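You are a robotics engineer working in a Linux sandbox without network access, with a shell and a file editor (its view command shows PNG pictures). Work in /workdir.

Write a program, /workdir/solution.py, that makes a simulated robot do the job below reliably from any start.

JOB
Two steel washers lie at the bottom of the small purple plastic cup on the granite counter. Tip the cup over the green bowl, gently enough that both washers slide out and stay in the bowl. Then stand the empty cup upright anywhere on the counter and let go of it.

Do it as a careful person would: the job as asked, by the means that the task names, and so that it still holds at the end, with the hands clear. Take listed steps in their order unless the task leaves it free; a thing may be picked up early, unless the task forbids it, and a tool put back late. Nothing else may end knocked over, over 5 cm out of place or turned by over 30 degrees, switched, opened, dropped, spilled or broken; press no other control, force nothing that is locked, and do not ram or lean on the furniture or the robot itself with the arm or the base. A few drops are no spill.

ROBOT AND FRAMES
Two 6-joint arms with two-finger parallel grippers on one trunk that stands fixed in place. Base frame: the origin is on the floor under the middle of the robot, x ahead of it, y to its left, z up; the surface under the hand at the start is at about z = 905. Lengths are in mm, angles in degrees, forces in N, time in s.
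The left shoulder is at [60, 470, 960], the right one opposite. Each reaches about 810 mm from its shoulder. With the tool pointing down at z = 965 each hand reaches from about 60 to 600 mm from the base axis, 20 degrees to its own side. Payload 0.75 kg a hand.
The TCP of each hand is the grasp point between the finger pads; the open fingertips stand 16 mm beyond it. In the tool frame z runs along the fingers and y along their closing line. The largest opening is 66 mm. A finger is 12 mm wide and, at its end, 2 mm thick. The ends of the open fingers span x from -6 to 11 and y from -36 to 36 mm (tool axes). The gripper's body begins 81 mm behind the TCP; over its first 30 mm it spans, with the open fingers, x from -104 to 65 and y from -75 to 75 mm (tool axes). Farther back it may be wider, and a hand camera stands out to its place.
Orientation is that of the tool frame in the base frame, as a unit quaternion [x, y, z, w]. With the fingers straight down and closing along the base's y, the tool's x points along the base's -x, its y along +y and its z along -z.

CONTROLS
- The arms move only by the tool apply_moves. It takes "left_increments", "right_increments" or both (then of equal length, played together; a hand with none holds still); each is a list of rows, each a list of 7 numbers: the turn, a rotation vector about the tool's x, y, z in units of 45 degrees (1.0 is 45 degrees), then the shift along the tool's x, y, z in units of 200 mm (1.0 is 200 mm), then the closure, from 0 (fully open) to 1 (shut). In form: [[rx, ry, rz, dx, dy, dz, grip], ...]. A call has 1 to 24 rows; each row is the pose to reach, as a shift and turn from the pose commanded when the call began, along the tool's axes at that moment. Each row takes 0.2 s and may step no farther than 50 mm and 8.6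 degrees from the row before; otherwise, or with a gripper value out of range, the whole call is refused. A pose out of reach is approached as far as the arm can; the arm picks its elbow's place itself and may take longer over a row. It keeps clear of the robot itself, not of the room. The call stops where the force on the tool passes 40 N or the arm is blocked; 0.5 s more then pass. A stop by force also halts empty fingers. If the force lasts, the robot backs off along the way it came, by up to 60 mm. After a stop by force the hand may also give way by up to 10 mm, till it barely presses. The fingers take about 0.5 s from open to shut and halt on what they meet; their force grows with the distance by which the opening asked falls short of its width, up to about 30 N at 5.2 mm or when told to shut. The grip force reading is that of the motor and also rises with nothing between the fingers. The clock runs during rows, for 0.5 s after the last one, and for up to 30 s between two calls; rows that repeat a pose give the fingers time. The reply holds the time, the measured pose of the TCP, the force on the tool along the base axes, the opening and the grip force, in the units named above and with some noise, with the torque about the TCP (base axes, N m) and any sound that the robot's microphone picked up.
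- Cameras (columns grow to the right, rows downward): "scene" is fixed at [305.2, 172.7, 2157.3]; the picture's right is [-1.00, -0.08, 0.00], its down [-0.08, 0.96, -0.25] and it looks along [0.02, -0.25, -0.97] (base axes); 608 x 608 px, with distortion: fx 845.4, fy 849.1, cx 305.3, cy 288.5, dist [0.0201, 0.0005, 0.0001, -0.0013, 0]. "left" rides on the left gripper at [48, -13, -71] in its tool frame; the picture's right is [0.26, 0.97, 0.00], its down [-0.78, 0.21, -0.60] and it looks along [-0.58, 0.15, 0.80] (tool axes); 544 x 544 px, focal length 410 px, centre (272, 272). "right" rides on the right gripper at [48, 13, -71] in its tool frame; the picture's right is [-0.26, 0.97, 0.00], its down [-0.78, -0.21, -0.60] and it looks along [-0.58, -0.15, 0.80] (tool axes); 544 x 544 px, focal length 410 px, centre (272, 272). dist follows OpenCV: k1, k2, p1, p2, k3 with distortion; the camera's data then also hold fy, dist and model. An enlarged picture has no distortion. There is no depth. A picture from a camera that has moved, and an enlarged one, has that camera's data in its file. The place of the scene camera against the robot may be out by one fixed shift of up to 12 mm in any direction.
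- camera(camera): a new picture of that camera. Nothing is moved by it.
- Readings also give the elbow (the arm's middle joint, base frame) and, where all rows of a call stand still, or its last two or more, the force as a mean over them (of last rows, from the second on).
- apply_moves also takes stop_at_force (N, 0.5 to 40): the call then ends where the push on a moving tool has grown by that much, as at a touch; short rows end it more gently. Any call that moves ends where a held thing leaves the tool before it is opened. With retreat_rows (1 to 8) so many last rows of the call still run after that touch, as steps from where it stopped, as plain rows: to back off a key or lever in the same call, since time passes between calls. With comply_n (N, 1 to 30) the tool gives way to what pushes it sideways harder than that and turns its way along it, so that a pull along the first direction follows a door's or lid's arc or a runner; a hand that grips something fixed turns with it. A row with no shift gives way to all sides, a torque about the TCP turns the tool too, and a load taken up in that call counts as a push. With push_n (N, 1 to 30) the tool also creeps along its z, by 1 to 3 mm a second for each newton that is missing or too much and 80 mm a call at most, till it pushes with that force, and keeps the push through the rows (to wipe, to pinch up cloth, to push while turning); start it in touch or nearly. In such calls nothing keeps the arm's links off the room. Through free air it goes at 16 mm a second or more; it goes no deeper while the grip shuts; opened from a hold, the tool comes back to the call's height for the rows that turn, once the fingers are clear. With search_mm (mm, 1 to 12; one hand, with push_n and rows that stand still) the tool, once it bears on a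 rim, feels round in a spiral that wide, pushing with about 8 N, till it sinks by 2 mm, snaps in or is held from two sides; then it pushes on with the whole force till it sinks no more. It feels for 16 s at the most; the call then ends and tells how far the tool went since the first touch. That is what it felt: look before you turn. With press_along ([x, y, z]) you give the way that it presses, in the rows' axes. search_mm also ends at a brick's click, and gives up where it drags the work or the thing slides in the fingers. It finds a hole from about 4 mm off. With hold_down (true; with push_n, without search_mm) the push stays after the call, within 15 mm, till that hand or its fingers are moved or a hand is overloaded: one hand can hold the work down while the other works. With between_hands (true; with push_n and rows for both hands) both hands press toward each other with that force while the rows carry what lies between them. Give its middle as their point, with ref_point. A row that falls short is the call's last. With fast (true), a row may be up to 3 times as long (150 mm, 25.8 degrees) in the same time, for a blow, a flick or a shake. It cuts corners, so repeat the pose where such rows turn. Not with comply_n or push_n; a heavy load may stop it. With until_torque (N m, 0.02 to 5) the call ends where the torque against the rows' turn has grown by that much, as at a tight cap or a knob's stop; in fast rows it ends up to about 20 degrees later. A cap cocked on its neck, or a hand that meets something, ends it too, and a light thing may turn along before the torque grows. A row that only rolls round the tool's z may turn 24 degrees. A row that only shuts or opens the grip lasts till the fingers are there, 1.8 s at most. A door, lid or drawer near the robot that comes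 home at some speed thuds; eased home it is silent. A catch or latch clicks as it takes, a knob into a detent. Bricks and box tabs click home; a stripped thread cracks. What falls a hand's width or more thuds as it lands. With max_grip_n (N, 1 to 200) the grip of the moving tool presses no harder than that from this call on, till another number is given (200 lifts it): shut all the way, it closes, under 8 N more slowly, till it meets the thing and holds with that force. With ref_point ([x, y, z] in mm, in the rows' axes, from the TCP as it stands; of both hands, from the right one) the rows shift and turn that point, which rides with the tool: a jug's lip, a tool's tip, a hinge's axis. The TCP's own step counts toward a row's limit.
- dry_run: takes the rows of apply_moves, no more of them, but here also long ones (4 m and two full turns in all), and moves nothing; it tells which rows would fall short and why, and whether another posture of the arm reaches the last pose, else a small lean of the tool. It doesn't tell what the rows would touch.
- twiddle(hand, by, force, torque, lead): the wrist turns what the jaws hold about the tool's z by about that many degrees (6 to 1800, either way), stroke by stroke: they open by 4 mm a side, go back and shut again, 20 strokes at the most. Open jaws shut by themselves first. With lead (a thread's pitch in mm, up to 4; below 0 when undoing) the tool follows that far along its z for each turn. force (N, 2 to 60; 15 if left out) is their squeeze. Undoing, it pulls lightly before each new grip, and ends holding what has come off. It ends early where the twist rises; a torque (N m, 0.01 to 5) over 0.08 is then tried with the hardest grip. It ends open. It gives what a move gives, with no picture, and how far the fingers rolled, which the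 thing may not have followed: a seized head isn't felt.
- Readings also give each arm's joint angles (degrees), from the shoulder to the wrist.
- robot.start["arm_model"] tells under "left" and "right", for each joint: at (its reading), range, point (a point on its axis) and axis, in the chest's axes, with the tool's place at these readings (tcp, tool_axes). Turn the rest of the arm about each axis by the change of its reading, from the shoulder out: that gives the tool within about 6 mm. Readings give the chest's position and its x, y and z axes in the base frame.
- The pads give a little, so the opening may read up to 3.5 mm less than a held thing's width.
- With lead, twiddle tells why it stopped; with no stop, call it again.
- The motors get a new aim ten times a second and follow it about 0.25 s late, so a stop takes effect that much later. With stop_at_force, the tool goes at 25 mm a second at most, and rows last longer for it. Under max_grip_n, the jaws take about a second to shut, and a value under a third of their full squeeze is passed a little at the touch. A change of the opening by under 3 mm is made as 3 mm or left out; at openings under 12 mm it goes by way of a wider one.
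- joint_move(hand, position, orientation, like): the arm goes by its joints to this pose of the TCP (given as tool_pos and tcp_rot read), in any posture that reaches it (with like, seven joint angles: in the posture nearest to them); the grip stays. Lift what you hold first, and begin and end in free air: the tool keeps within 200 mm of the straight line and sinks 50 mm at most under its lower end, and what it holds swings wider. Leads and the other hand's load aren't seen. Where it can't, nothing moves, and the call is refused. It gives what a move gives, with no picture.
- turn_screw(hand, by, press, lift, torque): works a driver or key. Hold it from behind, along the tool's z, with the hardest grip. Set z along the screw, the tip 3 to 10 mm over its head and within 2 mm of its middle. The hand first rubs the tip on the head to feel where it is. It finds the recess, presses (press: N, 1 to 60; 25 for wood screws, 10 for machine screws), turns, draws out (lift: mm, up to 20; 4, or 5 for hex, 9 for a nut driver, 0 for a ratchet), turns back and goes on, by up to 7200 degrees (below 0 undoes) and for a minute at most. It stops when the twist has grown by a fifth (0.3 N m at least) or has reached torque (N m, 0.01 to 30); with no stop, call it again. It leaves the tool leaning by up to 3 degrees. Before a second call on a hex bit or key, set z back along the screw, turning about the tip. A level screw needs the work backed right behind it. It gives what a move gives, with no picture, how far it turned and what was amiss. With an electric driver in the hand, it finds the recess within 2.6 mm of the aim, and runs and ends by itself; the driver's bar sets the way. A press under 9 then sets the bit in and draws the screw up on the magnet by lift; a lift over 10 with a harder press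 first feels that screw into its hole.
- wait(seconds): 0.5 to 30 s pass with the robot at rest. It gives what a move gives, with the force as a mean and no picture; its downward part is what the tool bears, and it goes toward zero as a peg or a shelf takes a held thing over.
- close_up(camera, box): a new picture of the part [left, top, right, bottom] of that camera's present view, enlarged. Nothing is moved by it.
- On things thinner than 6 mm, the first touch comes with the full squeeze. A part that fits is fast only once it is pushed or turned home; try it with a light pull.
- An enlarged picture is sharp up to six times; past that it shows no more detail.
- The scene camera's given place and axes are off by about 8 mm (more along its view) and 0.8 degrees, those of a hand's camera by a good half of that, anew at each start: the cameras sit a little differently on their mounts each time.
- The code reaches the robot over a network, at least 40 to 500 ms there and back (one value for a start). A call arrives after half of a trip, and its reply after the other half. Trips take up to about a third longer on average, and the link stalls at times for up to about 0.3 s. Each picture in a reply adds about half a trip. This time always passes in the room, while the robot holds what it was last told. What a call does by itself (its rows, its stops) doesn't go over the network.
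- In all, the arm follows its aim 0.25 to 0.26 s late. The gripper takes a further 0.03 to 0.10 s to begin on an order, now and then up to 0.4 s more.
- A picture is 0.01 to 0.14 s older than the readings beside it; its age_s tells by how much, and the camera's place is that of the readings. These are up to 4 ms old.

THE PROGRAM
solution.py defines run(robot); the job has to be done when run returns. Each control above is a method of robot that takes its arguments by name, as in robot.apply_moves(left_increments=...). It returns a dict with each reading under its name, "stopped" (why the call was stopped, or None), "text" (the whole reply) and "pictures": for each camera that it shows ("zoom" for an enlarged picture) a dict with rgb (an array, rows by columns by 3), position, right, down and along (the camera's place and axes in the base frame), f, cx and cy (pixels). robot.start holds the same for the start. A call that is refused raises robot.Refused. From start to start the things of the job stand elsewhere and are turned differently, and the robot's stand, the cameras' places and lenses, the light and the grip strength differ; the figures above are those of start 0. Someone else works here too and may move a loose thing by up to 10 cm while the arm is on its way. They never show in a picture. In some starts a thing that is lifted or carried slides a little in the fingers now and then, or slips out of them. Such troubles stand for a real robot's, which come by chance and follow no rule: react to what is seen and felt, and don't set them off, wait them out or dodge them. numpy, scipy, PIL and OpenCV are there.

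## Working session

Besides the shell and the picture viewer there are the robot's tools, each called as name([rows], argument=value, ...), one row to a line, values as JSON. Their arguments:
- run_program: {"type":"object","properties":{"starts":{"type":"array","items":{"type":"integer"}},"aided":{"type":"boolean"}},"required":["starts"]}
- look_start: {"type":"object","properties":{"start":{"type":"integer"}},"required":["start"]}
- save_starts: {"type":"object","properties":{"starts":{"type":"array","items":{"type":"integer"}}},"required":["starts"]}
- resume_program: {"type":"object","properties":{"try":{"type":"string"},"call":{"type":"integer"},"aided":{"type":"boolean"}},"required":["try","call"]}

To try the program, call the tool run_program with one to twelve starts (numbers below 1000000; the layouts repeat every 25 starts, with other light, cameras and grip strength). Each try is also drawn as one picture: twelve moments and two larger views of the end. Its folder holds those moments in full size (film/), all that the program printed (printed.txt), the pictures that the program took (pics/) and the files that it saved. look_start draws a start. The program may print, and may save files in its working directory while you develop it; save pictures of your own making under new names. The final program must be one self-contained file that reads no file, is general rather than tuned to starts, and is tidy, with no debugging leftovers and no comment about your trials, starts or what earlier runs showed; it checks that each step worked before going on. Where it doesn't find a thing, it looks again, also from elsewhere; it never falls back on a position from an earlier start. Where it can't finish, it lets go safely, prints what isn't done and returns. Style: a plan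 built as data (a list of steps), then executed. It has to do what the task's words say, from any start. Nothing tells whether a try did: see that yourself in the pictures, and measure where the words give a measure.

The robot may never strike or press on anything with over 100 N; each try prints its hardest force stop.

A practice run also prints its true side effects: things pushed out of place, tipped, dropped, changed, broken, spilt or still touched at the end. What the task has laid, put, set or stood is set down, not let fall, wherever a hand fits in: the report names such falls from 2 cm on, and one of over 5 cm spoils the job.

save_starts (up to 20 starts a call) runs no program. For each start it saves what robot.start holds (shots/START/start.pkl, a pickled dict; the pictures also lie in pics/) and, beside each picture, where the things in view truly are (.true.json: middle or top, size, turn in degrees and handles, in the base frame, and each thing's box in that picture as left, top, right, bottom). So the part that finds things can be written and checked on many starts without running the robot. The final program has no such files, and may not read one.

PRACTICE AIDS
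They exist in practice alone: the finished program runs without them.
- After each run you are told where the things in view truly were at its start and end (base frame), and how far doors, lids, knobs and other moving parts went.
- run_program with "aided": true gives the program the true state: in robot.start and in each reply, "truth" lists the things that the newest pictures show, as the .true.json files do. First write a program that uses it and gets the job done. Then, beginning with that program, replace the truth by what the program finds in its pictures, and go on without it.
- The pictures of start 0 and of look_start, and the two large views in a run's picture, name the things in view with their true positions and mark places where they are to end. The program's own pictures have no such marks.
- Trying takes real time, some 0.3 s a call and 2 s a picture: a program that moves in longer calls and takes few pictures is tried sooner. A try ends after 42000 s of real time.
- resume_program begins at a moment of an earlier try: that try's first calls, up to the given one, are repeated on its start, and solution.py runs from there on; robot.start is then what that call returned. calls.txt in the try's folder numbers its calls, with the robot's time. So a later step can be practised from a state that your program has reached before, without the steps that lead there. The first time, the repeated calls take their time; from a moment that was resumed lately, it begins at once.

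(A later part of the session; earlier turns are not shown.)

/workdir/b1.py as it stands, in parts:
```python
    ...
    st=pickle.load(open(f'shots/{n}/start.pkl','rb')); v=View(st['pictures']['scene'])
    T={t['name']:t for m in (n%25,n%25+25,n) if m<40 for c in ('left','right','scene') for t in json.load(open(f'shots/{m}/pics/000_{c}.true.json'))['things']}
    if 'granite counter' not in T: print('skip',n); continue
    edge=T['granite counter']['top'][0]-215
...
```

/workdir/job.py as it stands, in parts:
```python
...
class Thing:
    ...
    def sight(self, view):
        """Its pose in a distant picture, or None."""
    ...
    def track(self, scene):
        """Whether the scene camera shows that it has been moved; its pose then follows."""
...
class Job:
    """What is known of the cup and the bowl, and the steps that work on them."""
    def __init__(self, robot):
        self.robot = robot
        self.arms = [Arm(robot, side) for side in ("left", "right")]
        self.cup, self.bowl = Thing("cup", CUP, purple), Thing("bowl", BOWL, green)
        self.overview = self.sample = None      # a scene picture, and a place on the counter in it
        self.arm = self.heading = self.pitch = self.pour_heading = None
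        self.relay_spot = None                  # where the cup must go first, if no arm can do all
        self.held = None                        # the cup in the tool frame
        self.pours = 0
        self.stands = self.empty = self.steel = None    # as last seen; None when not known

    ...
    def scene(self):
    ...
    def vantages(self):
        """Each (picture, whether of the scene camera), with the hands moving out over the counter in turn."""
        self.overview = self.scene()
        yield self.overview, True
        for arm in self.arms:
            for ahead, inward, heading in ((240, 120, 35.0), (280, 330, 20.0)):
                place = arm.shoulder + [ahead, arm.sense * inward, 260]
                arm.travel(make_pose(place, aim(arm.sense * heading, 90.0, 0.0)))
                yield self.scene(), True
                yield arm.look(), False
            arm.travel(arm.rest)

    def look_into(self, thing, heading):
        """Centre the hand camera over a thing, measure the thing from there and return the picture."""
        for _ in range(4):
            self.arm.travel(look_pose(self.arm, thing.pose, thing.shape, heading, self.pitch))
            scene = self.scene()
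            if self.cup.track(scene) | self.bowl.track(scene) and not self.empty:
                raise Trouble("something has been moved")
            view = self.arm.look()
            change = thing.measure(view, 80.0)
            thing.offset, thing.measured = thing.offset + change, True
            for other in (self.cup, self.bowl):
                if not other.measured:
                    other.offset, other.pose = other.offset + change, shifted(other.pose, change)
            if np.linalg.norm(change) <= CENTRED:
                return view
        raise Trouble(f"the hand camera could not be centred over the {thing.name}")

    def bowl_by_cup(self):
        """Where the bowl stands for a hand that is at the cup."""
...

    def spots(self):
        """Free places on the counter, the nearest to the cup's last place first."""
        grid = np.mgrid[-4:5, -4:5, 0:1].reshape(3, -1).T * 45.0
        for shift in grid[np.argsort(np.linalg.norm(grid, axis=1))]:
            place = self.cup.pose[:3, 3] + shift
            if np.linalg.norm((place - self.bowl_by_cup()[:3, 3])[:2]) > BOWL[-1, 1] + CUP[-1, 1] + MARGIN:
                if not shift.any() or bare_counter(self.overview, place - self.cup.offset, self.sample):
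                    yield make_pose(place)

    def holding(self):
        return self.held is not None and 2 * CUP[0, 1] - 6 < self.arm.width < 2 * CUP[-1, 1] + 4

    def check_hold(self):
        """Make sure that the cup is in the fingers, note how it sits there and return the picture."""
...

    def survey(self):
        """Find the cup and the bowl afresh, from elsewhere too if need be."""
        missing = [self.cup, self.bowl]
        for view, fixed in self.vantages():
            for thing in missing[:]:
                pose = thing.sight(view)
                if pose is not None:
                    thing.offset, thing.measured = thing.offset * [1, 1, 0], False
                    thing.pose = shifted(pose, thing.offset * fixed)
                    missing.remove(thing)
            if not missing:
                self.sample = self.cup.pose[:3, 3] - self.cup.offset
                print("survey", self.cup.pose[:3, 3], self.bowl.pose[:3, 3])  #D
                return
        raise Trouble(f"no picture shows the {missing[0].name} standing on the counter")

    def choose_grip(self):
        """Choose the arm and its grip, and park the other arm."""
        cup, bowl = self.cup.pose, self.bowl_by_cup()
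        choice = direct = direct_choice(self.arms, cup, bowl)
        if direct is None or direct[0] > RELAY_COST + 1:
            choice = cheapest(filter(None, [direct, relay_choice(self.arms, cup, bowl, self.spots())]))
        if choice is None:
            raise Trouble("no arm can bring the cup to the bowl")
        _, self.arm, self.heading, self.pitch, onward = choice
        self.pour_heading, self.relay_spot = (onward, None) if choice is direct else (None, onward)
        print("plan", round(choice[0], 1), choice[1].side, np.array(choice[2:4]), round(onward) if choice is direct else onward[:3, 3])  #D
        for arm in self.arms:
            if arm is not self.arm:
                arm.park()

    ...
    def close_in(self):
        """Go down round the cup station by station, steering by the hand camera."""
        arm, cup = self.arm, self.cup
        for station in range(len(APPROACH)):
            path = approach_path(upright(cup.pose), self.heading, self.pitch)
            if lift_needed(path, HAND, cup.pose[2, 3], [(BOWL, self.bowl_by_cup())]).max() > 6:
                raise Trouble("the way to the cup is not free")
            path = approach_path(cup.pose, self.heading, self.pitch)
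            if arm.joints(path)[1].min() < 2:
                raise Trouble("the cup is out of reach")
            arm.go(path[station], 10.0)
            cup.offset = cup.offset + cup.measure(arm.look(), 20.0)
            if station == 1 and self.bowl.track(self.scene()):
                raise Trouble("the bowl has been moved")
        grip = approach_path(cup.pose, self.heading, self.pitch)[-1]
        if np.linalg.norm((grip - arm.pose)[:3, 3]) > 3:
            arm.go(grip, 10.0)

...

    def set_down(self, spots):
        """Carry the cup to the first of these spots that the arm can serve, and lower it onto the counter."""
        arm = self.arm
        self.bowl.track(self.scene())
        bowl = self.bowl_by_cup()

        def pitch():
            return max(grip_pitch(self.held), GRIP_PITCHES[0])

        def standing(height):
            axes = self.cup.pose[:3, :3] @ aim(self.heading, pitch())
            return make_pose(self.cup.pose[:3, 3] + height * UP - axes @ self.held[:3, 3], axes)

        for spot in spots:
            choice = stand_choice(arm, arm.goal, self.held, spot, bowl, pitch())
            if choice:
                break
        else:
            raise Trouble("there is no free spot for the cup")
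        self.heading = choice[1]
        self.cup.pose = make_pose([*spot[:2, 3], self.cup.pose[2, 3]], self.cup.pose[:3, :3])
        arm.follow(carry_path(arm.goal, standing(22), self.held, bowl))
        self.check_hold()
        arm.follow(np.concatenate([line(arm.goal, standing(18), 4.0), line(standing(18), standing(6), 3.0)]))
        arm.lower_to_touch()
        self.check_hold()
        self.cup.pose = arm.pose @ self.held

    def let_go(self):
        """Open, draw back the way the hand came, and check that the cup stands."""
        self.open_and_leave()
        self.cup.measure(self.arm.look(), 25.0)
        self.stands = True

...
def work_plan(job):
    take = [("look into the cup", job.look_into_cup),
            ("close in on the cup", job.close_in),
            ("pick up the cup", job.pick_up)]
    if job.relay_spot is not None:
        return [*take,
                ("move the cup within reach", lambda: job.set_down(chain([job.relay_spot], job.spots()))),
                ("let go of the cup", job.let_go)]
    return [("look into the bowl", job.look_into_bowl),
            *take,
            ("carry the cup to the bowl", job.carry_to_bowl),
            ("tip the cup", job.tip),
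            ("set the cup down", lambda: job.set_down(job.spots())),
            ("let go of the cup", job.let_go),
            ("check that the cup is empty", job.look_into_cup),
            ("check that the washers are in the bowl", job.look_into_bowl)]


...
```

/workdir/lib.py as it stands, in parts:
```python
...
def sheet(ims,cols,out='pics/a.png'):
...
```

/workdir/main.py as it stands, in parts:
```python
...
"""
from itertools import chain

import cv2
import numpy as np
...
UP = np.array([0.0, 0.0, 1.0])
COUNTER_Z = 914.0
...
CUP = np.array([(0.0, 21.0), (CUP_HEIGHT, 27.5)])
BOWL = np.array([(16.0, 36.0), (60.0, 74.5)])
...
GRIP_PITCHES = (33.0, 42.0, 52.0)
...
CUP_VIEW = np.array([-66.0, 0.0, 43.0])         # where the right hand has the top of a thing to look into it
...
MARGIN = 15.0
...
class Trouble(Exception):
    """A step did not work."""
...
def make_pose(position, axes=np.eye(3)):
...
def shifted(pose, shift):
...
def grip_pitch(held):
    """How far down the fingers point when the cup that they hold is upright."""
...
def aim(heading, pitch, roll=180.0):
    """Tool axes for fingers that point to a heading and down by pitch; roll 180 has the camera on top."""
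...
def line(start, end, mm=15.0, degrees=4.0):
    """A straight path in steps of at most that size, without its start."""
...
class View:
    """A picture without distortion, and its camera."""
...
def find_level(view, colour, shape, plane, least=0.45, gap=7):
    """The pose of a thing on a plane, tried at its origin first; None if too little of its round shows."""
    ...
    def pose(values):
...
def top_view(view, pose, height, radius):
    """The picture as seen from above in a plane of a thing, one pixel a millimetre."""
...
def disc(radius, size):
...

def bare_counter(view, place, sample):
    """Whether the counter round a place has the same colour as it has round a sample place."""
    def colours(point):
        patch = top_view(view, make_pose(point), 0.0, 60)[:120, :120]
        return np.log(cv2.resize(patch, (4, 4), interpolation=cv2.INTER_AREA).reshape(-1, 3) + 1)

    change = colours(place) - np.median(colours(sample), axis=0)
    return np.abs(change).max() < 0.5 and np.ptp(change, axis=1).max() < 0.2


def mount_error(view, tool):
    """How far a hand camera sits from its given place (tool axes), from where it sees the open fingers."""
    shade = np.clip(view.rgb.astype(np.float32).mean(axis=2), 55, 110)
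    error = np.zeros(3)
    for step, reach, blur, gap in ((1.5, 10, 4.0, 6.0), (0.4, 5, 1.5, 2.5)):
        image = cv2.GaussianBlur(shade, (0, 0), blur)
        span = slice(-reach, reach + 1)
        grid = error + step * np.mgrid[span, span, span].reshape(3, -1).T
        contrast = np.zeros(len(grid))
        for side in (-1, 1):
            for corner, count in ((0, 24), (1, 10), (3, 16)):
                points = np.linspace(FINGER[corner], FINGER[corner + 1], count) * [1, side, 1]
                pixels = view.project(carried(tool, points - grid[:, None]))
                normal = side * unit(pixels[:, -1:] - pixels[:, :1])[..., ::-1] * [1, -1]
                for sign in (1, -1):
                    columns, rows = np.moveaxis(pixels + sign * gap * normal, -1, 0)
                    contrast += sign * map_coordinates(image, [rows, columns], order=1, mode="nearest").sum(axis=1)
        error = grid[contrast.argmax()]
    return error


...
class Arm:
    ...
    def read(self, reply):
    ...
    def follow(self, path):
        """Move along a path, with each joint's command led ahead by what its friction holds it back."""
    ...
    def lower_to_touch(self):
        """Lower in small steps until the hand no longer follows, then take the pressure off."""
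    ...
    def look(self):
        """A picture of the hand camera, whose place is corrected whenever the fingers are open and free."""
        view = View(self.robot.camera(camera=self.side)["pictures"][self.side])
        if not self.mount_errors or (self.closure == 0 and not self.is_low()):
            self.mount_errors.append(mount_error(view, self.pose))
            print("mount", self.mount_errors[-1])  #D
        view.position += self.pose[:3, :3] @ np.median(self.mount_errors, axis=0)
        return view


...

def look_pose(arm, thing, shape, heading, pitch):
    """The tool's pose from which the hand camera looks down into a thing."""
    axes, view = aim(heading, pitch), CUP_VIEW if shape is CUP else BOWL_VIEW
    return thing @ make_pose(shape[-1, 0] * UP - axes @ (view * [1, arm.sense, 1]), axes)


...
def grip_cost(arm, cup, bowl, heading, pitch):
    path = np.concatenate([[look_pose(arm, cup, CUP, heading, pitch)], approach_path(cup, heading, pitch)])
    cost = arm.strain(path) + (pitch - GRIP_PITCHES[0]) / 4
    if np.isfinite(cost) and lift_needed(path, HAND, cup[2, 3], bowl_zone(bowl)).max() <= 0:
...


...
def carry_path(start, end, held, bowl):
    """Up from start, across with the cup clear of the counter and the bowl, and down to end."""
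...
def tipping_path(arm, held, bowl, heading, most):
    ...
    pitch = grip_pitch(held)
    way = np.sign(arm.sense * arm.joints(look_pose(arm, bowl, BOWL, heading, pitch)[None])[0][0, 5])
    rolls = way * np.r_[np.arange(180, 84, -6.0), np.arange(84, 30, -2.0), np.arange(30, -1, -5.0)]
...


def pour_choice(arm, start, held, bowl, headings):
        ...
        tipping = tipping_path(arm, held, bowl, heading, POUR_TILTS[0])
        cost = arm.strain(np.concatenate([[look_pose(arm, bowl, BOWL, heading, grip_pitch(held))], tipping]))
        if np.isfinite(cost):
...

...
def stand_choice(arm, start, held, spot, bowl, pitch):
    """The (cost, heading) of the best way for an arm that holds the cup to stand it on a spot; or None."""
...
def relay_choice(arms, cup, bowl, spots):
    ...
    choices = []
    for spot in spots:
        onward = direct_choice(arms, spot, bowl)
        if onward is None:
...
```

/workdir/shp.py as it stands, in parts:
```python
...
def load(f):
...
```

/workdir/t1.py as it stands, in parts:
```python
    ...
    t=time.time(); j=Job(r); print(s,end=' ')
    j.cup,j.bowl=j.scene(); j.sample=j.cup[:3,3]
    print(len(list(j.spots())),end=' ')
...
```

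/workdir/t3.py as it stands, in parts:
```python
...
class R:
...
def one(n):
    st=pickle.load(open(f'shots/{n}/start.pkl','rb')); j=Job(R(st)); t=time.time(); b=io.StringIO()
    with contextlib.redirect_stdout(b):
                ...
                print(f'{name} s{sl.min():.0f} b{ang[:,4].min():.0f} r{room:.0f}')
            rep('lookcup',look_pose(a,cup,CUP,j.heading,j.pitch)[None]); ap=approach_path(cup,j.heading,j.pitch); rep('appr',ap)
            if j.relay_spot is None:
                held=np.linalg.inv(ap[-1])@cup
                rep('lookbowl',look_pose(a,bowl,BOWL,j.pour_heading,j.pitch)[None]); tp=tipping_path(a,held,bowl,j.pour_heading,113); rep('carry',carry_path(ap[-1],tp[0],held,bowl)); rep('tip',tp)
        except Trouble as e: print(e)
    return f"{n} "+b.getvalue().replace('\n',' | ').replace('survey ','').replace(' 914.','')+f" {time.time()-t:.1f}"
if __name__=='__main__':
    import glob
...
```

```bash
cd /workdir; python3 - <<'E'
s=open('main.py').read()
old=s[s.index("def bare_counter("):s.index("def mount_error(")]
new='''def bare_counter(view, places):
    """Which of these places have, all round, the colour and the grain that most of them have."""
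    def cells(place):
        shade = np.log(top_view(view, make_pose(place), 0.0, 45)[:90, :90] + 15)
        grain = np.abs(np.gradient(shade[..., 1])).sum(axis=0)
        return cv2.resize(np.dstack([shade, grain]), (3, 3), interpolation=cv2.INTER_AREA).reshape(9, 4)

    looks = np.array([cells(place) for place in places])
    looks[..., 3] = np.log(looks[..., 3] + 1e-3)
    change = np.abs(looks - np.median(looks, axis=(0, 1)))
    return ((change.max(axis=2) < 0.6) & (np.ptp(change[..., :3], axis=2) < 0.16)).all(axis=1)


'''
new=new.replace("change = np.abs(looks - np.median(looks, axis=(0, 1)))","change = looks - np.median(looks, axis=(0, 1))").replace("(change.max(axis=2) < 0.6)","(np.abs(change).max(axis=2) < 0.6)")
s=s.replace(old,new)
s=s.replace('''def look_pose(arm, thing, shape, heading, pitch):''','''def look_pose(arm, thing, shape, heading):''')
s=s.replace("axes, view = aim(heading, pitch), CUP_VIEW","axes, view = aim(heading, GRIP_PITCHES[0]), CUP_VIEW")
s=s.replace("look_pose(arm, cup, CUP, heading, pitch)","look_pose(arm, cup, CUP, heading)")
s=s.replace("look_pose(arm, bowl, BOWL, heading, pitch)","look_pose(arm, bowl, BOWL, heading)")
s=s.replace("look_pose(arm, bowl, BOWL, heading, grip_pitch(held))","look_pose(arm, bowl, BOWL, heading)")
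open('main.py','w').write(s)
j=open('job.py').read()
j=j.replace("thing.shape, heading, self.pitch))","thing.shape, heading))")
old=j[j.index("    def spots(self):"):j.index("    def holding(self):")]
new='''    def spots(self):
        """The cup's last place, then free places by their distance from it.

        None is nearer to the robot, and so to the counter's edge, than both the cup and the bowl stood.
        """
        cup, bowl = self.cup.pose[:3, 3], self.bowl_by_cup()[:3, 3]
        places = np.mgrid[0:5, -9:10, 0:1].reshape(3, -1).T * 40.0 + [min(cup[0], bowl[0]), cup[1], cup[2]]
        places = places[np.argsort(np.linalg.norm(places - cup, axis=1))]
        places = np.vstack([cup, places[bare_counter(self.overview, places - self.cup.offset)]])
        return make_pose(places[np.linalg.norm((places - bowl)[:, :2], axis=1) > BOWL[-1, 1] + CUP[-1, 1] + MARGIN])

'''
j=j.replace(old,new)
j=j.replace("        self.overview = self.sample = None      # a scene picture, and a place on the counter in it\n","        self.overview = None                    # a scene picture with the hands out of the way\n")
j=j.replace("                self.sample = self.cup.pose[:3, 3] - self.cup.offset\n","")
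old=j[j.index("    def set_down(self, spots):"):j.index("    def let_go(self):")]
new='''    def set_down(self, spots):
        """Carry the cup to the first of these spots that the arm can serve, and lower it onto the counter."""
        arm, bowl = self.arm, self.bowl_by_cup()

        def pitch():
            return max(grip_pitch(self.held), GRIP_PITCHES[0])

        def standing(height):
            axes = self.cup.pose[:3, :3] @ aim(self.heading, pitch())
            return make_pose(spot[:3, 3] + height * UP - axes @ self.held[:3, 3], axes)

        for spot in spots:
            choice = stand_choice(arm, arm.goal, self.held, spot, bowl, pitch())
            if choice:
                break
        else:
            raise Trouble("there is no free spot for the cup")
        self.heading = choice[1]
        arm.follow(carry_path(arm.goal, standing(22), self.held, bowl))
        self.check_hold()
        arm.follow(np.concatenate([line(arm.goal, standing(18), 4.0), line(standing(18), standing(6), 3.0)]))
        arm.lower_to_touch()
        self.check_hold()
        self.cup.pose = arm.pose @ self.held

'''
j=j.replace(old,new)
j=j.replace("    def set_down(self, spots):","    def set_down(self):").replace('''the first of these spots that the arm can serve''','''the first spot that the arm can serve''')
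j=j.replace('''        arm, bowl = self.arm, self.bowl_by_cup()

        def pitch():''','''        self.bowl.track(self.scene())
        arm, bowl = self.arm, self.bowl_by_cup()

        def pitch():''')
j=j.replace("        for spot in spots:\n            choice = stand_choice","        for spot in self.spots(self.relay_spot):\n            choice = stand_choice")
j=j.replace("lambda: job.set_down(chain([job.relay_spot], job.spots()))","job.set_down").replace("lambda: job.set_down(job.spots())","job.set_down")
j=j.replace('''    def spots(self):
        """The cup's last place, then free places by their distance from it.
''','''    def spots(self, wish=None):
        """The cup's last place or a spot that is wished for, then free places by their distance from it.
''')
j=j.replace('''        places = places[np.argsort(np.linalg.norm(places - cup, axis=1))]
        places = np.vstack([cup, places[bare_counter(self.overview, places - self.cup.offset)]])
''','''        places = np.vstack([cup, places[bare_counter(self.overview, places - self.cup.offset)]])
        places = places[np.argsort(np.linalg.norm(places - (cup if wish is None else wish[:3, 3]), axis=1))]
''').replace('''The cup's last place or a spot that is wished for, then free places by their distance from it.
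''','''The cup's last place and other free ones, by their distance from that or from a spot wished for.
''')
open('job.py','w').write(j)
s=open('main.py').read().replace("from itertools import chain\n\n","")
open('main.py','w').write(s)
t=open('t3.py').read().replace("j.heading,j.pitch)[None]","j.heading)[None]").replace("j.pour_heading,j.pitch)[None]","j.pour_heading)[None]")
open('t3.py','w').write(t)
E
cat main.py job.py shim.py > solution.py
cat > b3.py <<'E'
import pickle,numpy as np,cv2,io,contextlib
from solution import *
from t3 import R
from lib import sheet
ims=[]
for n in range(40):
    st=pickle.load(open(f'shots/{n}/start.pkl','rb')); j=Job(R(st))
    with contextlib.redirect_stdout(io.StringIO()): j.survey()
    t=np.ascontiguousarray(top_view(j.overview,make_pose([480,0,914.]),0,500)[300:700][::-1,::-1].astype(np.uint8))
    for p in j.spots()[:,:3,3]: cv2.circle(t,(int(500-p[1]),int(199-(p[0]-480))),10,(255,0,0),-1)
    t=cv2.resize(t,(400,160),interpolation=cv2.INTER_AREA); cv2.putText(t,str(n),(3,14),0,.5,(255,255,0)); ims.append(t)
sheet(ims,4)
E
python3 b3.py; OMP_NUM_THREADS=1 python3 t3.py | cut -c1-90 | grep -v "33.\] -\?[0-9]* |"
```

```text
4 [461. 200.] [ 496. -110. ] | plan 9.7 left [-89.  33.] [461.  40.] | lookcup s137 b71 r5
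10 [537.  83.] [ 537. -107. ] | no arm can bring the cup to the bowl |  9.4
15 [550. 130.] [ 500. -102. ] | no arm can bring the cup to the bowl |  10.8
17 [501. -59.] [ 424. -177. ] | plan 7.8 right [55. 52.] 109 | lookcup s111 b29 r31 | appr
27 [450. 132.] [ 438. -122. ] | plan 5.1 left [-96.  33.] [438.  52.] | lookcup s109 b71 r
29 [444. 196.] [ 483. -117. ] | plan 6.8 left [-90.  33.] [444.  36.] | lookcup s146 b71 r
35 [551.  89.] [ 549. -101. ] | no arm can bring the cup to the bowl |  9.0
```

View /workdir/pics/a.png

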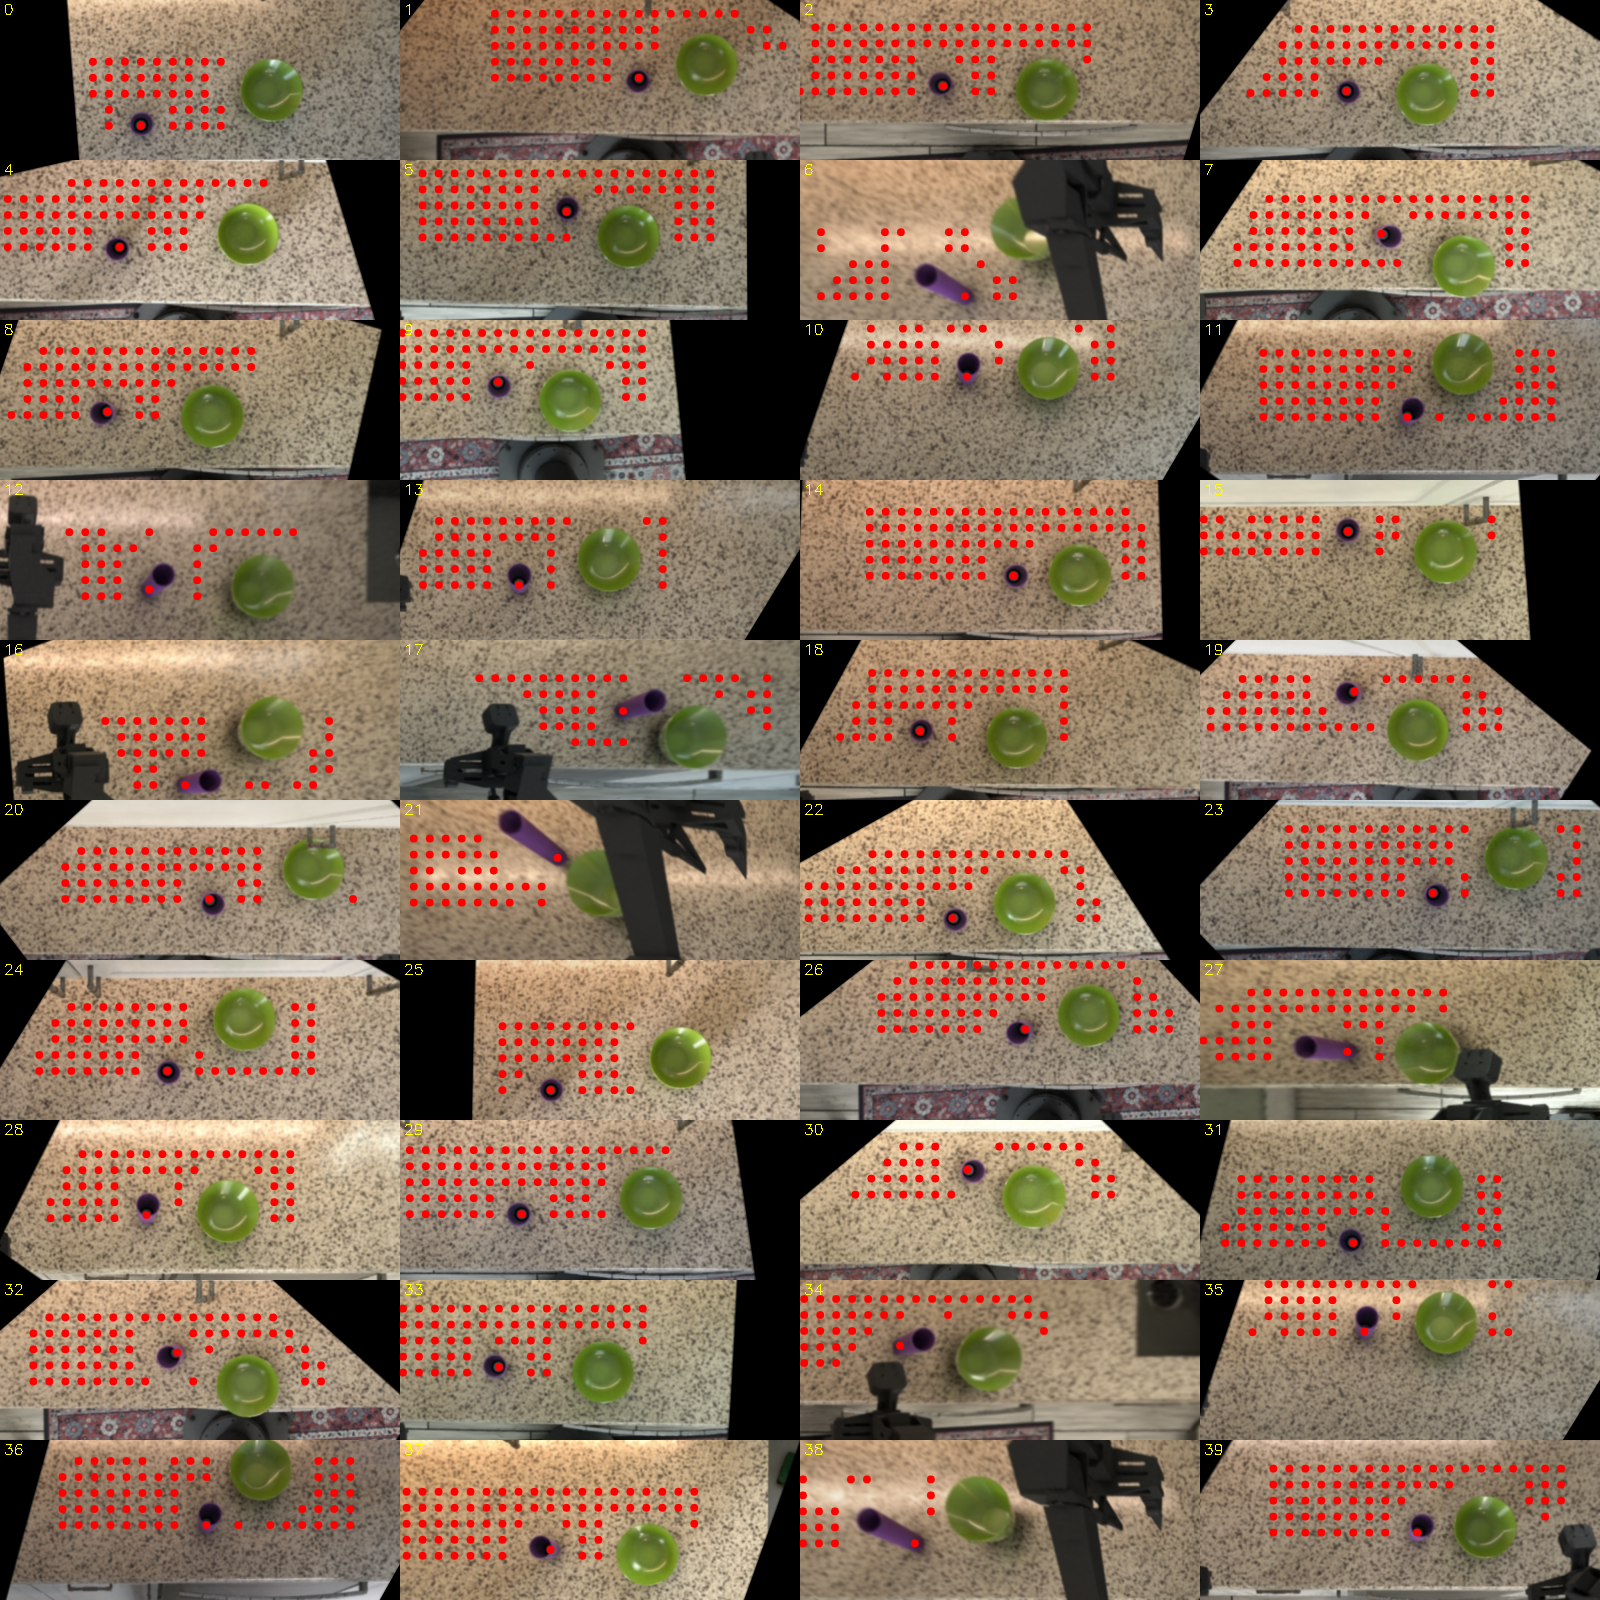

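```bash
cd /workdir; cat > b4.py <<'E'
import pickle,json,numpy as np,cv2
from main import *
from lib import sheet
def profile(view,place):
    shade=np.log(top_view(view,make_pose(place),0.0,300)[:341]+15)
    grain=np.abs(np.gradient(shade[...,1],axis=1))
    f=cv2.blur(np.dstack([shade[...,1],shade[...,0]-shade[...,2],shade[...,0]-shade[...,1],grain]),(40,5))
    f[...,3]=np.log(f[...,3]+1e-3)
    return f
if __name__=='__main__':
  ims=[]
  for n in range(40):
    st=pickle.load(open(f'shots/{n}/start.pkl','rb')); v=View(st['pictures']['scene'])
    T={t['name']:t for m in (n%25,n%25+25,n) if m<40 for c in ('left','right','scene') for t in json.load(open(f'shots/{m}/pics/000_{c}.true.json'))['things']}
    cup=find_level(v,purple,CUP,make_pose(914*UP))[:3,3]; bowl=find_level(v,green,BOWL,make_pose(914*UP))[:3,3]
    place=np.array([min(cup[0],bowl[0]),(cup[1]+bowl[1])/2,914])
    f=profile(v,place); ref=np.median(f[290:],axis=(0,1))
    ch=np.abs(f-ref)/[.45,.12,.08,.5]
    ok=(ch<1).all(axis=2)
    t=np.ascontiguousarray(top_view(v,make_pose(place),0,300)[:341].astype(np.uint8)); t[~ok]//=2
    fr=ok.mean(axis=1)
    t=np.hstack([t,np.zeros((341,200,3),np.uint8)])
    for i,x in enumerate(fr): t[i,601:601+int(x*199)]=255
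    if 'granite counter' in T:
        e=int(T['granite counter']['top'][0]-215-(T['toy cup']['centre'][0]-cup[0])-place[0]+300); t[max(e,0):e+2,560:]=(255,0,0)
    t=cv2.resize(t[::-1],(400,170),interpolation=cv2.INTER_AREA); cv2.putText(t,str(n),(3,14),0,.5,(255,255,0)); ims.append(t)
  sheet(ims,4)
E
python3 b4.py
```

```text
(no output)
```

View /workdir/pics/a.png

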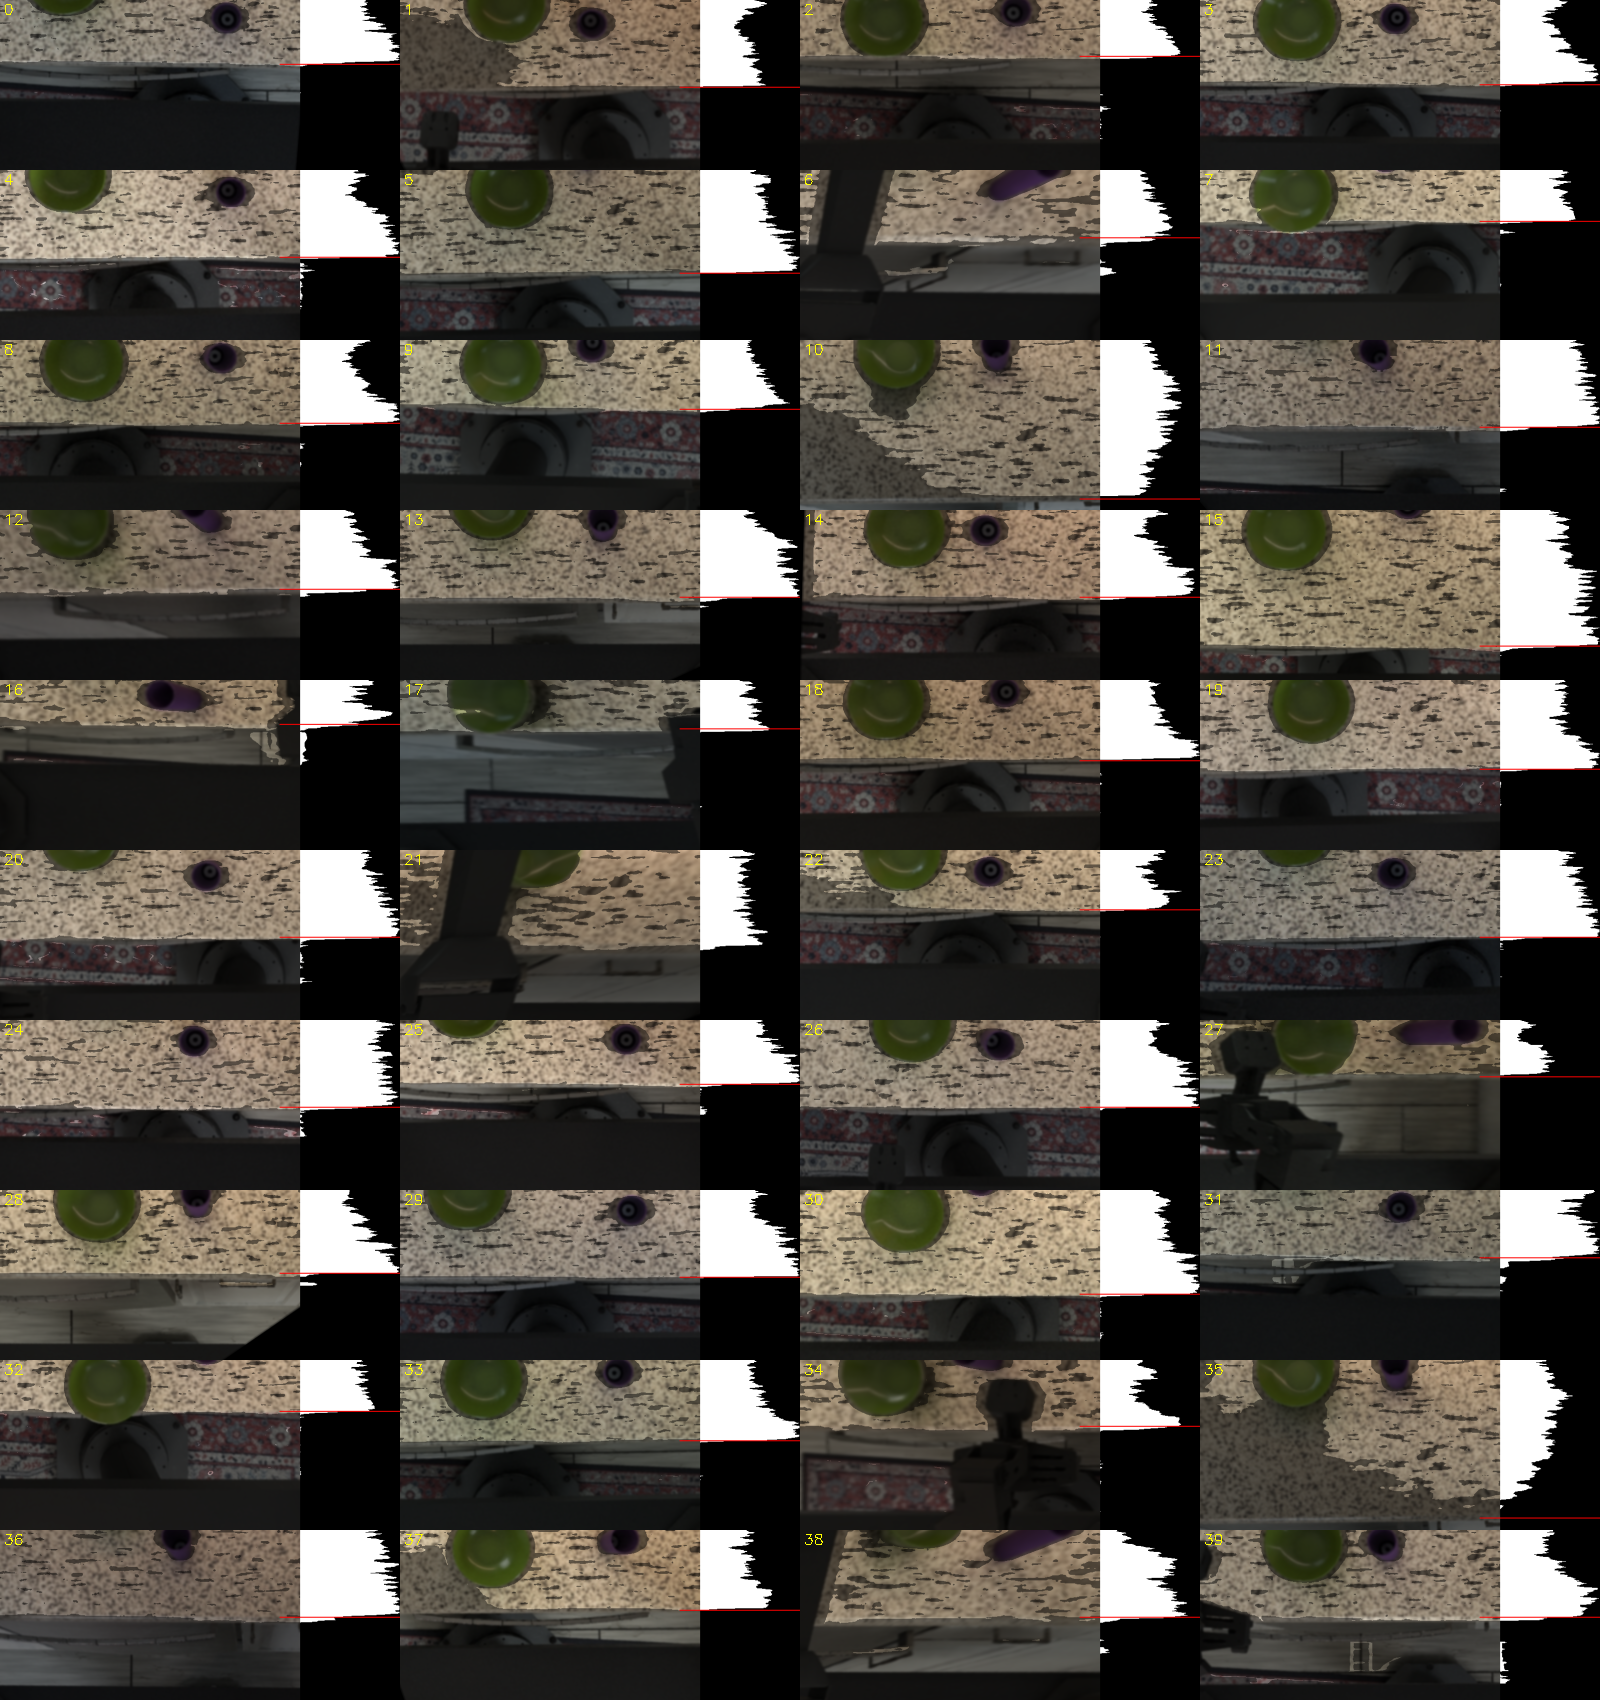

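```bash
cd /workdir; python3 - <<'E'
s=open('main.py').read()
old=s[s.index("def bare_counter("):s.index("def mount_error(")]
new='''def free_places(view, sample, size=440, step=35):
    """Places with bare counter all round them, known by its colour and grain in the strip through a sample place."""
    r, g, b = cv2.split(np.log(top_view(view, make_pose(sample), 0.0, size) + 15))
    looks = cv2.blur(np.dstack([g, r - b, r - g, np.abs(np.gradient(g, axis=1))]), (40, 5))
    looks[..., 3] = np.log(looks[..., 3] + 1e-3)
    middle = slice(size - 300, size + 300)
    usual = np.median(looks[size - 10:size + 40, middle], axis=(0, 1))
    bare = (np.abs(looks - usual) < [0.45, 0.15, 0.08, 0.5]).all(axis=2).astype(np.uint8)
    past_edge = np.flatnonzero(bare[:size - 20, middle].mean(axis=1) < 0.15)
    bare = cv2.morphologyEx(bare, cv2.MORPH_CLOSE, np.ones((21, 1), np.uint8))
    bare[:past_edge.max(initial=0) + 15] = 0
    free = cv2.erode(bare, disc(45, 45).astype(np.uint8), borderValue=0)
    return sample + np.insert(np.argwhere(free[::step, ::step]) * step - size, 2, 0, axis=1)


'''
s=s.replace(old,new)
open('main.py','w').write(s)
j=open('job.py').read()
old=j[j.index("    def spots(self"):j.index("    def holding(self):")]
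new='''    def spots(self, wish=None):
        """The cup's last place and other free ones, by their distance from that or from a spot wished for."""
        cup, bowl = self.cup.pose[:3, 3], self.bowl_by_cup()[:3, 3]
        places = np.vstack([cup, self.free + self.cup.offset])
        places = places[np.linalg.norm((places - bowl)[:, :2], axis=1) > BOWL[-1, 1] + CUP[-1, 1] + MARGIN]
        return make_pose(places[np.argsort(np.linalg.norm(places - (cup if wish is None else wish[:3, 3]), axis=1))])

'''
j=j.replace(old,new)
j=j.replace("        self.overview = None                    # a scene picture with the hands out of the way\n","        self.free = None                        # free places on the counter, as the scene camera has them\n")
j=j.replace('''        self.overview = self.scene()
        yield self.overview, True
''','''        yield self.scene(), True
''')
old=j[j.index("    def survey(self):"):j.index("    def choose_grip(self):")]
new='''    def survey(self):
        """Find the cup, the bowl and the free counter afresh, from elsewhere too if need be."""
        missing, overview = [self.cup, self.bowl], None
        for view, fixed in self.vantages():
            overview = overview or view
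            for thing in missing[:]:
                pose = thing.sight(view)
                if pose is not None:
                    thing.offset, thing.measured = thing.offset * [1, 1, 0], False
                    thing.pose = shifted(pose, thing.offset * fixed)
                    missing.remove(thing)
            if not missing:
                places = np.array([thing.pose[:3, 3] - thing.offset for thing in (self.cup, self.bowl)])
                self.free = free_places(overview, np.array([places[:, 0].min(), places[:, 1].mean(), COUNTER_Z]))
                print("survey", self.cup.pose[:3, 3], self.bowl.pose[:3, 3])  #D
                return
        raise Trouble(f"no picture shows the {missing[0].name} standing on the counter")

'''
j=j.replace(old,new)
open('job.py','w').write(j)
b=open('b3.py').read().replace("j.overview","j.scene()").replace(",10,(255",",7,(255")
open('b3.py','w').write(b)
E
cat main.py job.py shim.py > solution.py; python3 b3.py; OMP_NUM_THREADS=1 python3 t3.py | sed 's/lookcup.*| //' | grep -v "33.\] -\?[0-9]* |"
```

```text
4 [461. 200.] [ 496. -110. ] | plan 5.8 left [-89.  33.] [441.  60.] |  11.7
10 [537.  83.] [ 537. -107. ] | plan 4.9 left [-9. 33.] [447.  38.] |  6.1
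15 [550. 130.] [ 500. -102. ] | plan 6.5 left [ 7. 33.] [445.  64.] |  7.3
17 [501. -59.] [ 424. -177. ] | plan 7.8 right [55. 52.] 109 |  3.9
29 [444. 196.] [ 483. -117. ] | plan 5.6 left [-90.  33.] [389.  89.] |  11.4
35 [551.  89.] [ 549. -101. ] | plan 5.7 left [-8. 33.] [459.  44.] |  6.1
```

View /workdir/pics/a.png

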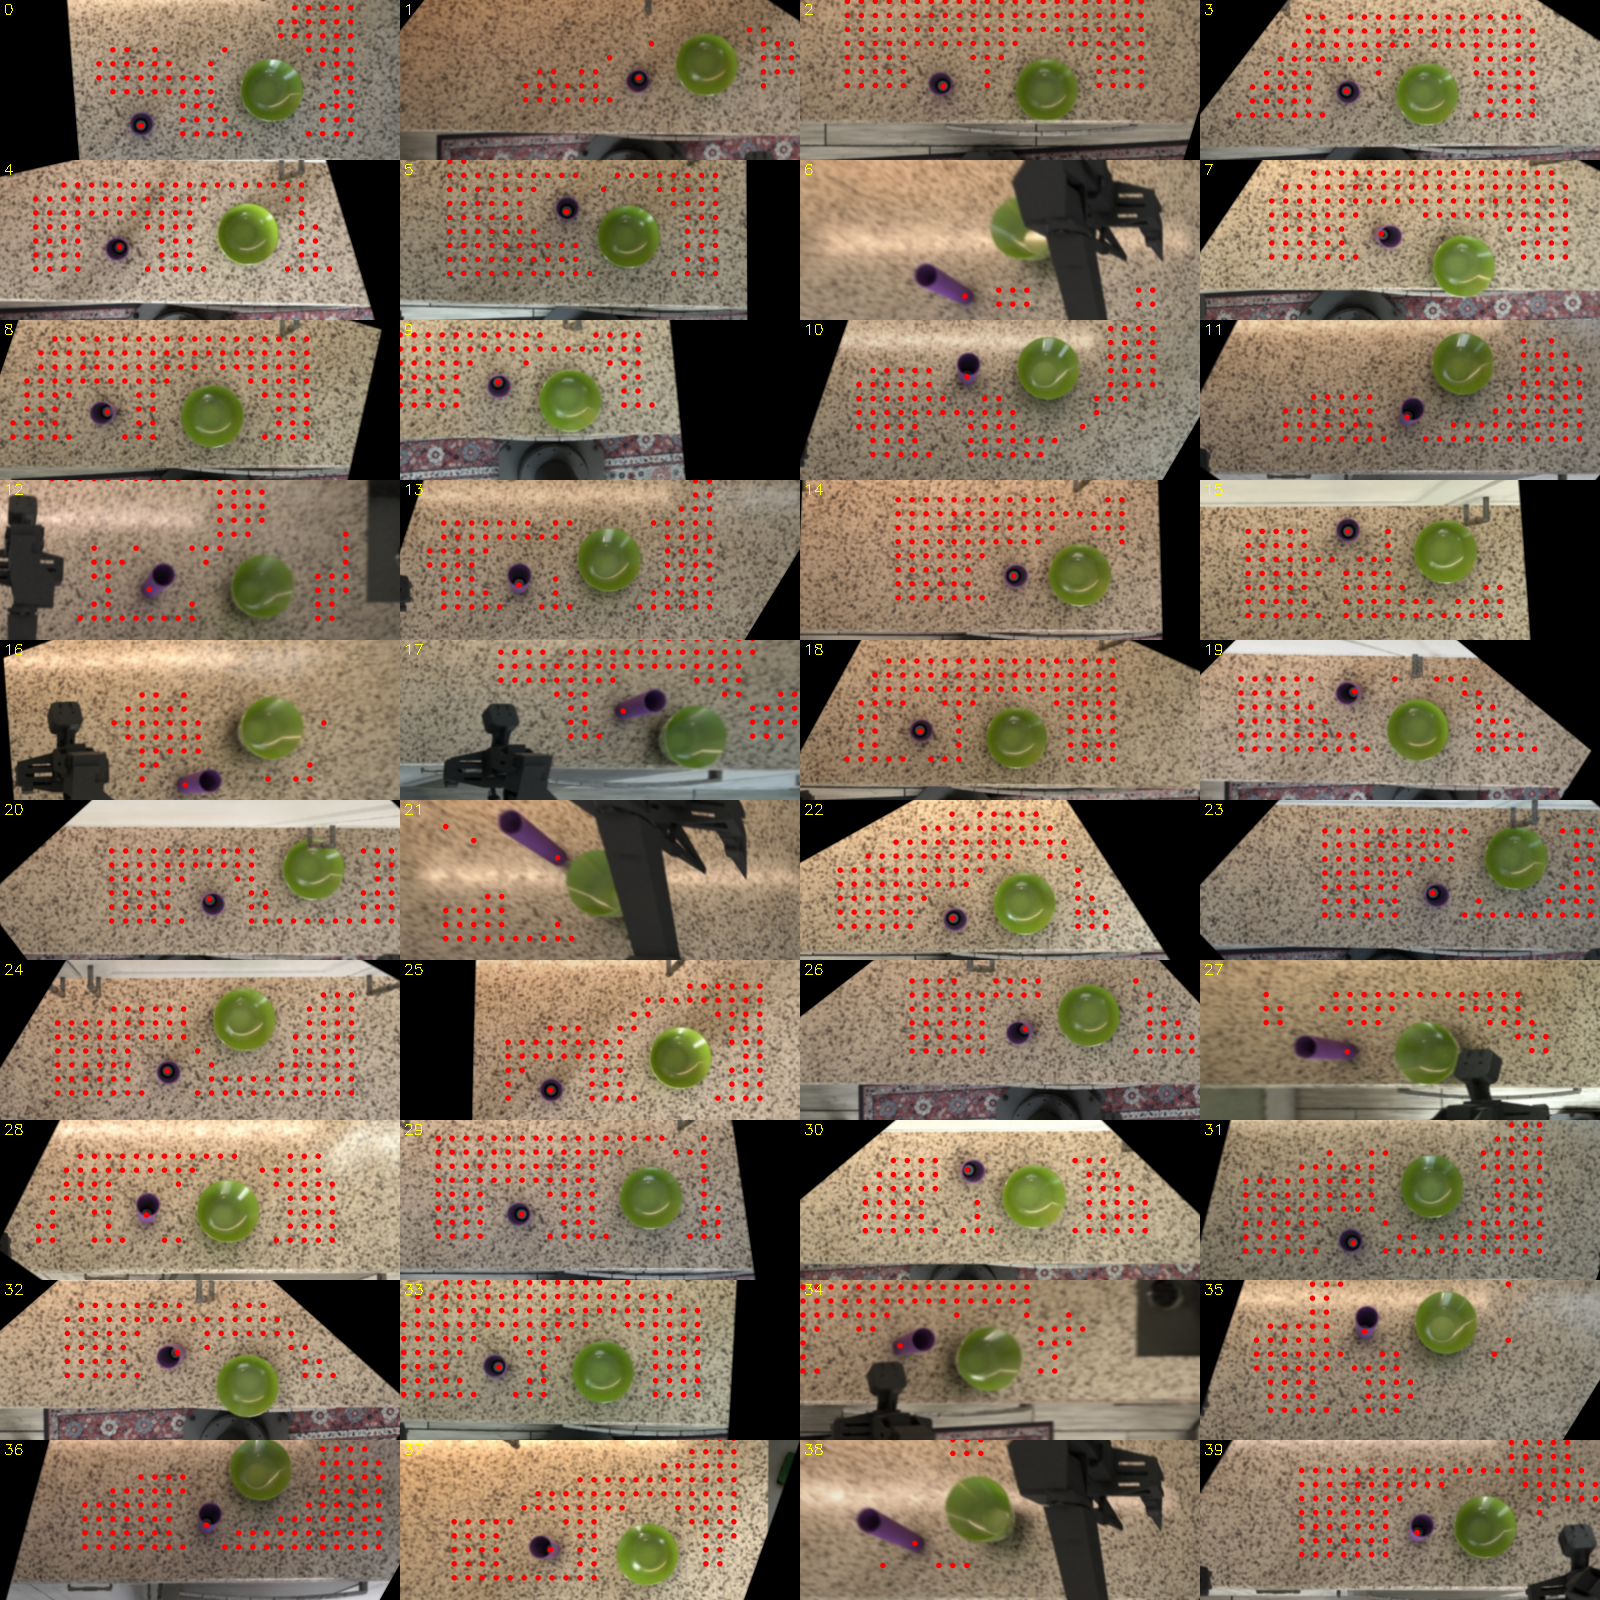

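```bash
cd /workdir; python3 - <<'E'
s=open('main.py').read()
old=s[s.index("    bare = (np.abs(looks - usual)"):s.index("    bare[:past_edge")]
new='''    unlike = (np.abs(looks - usual) / [0.45, 0.15, 0.08, 0.5]).max(axis=2)
    past_edge = np.flatnonzero((unlike[:size - 20, middle] < 1).mean(axis=1) < 0.15)
    bare = cv2.morphologyEx((unlike < 2).astype(np.uint8), cv2.MORPH_CLOSE, np.ones((15, 1), np.uint8))
'''
s=s.replace(old,new)
open('main.py','w').write(s)
E
cat main.py job.py shim.py > solution.py; python3 b3.py; OMP_NUM_THREADS=1 python3 t3.py | sed 's/lookcup.*| //' | grep -v "33.\] -\?[0-9]* |"
```

```text
4 [461. 200.] [ 496. -110. ] | plan 5.8 left [-89.  33.] [441.  60.] |  12.7
10 [537.  83.] [ 537. -107. ] | plan 4.9 left [-9. 33.] [447.  38.] |  6.8
15 [550. 130.] [ 500. -102. ] | plan 6.5 left [ 7. 33.] [445.  64.] |  8.2
17 [501. -59.] [ 424. -177. ] | plan 7.8 right [55. 52.] 109 |  3.2
27 [450. 132.] [ 438. -122. ] | plan 6.1 left [-83.  33.] [453.  55.] |  3.3
29 [444. 196.] [ 483. -117. ] | plan 5.6 left [-90.  33.] [389.  89.] |  11.3
35 [551.  89.] [ 549. -101. ] | plan 5.7 left [-8. 33.] [459.  44.] |  6.9
```

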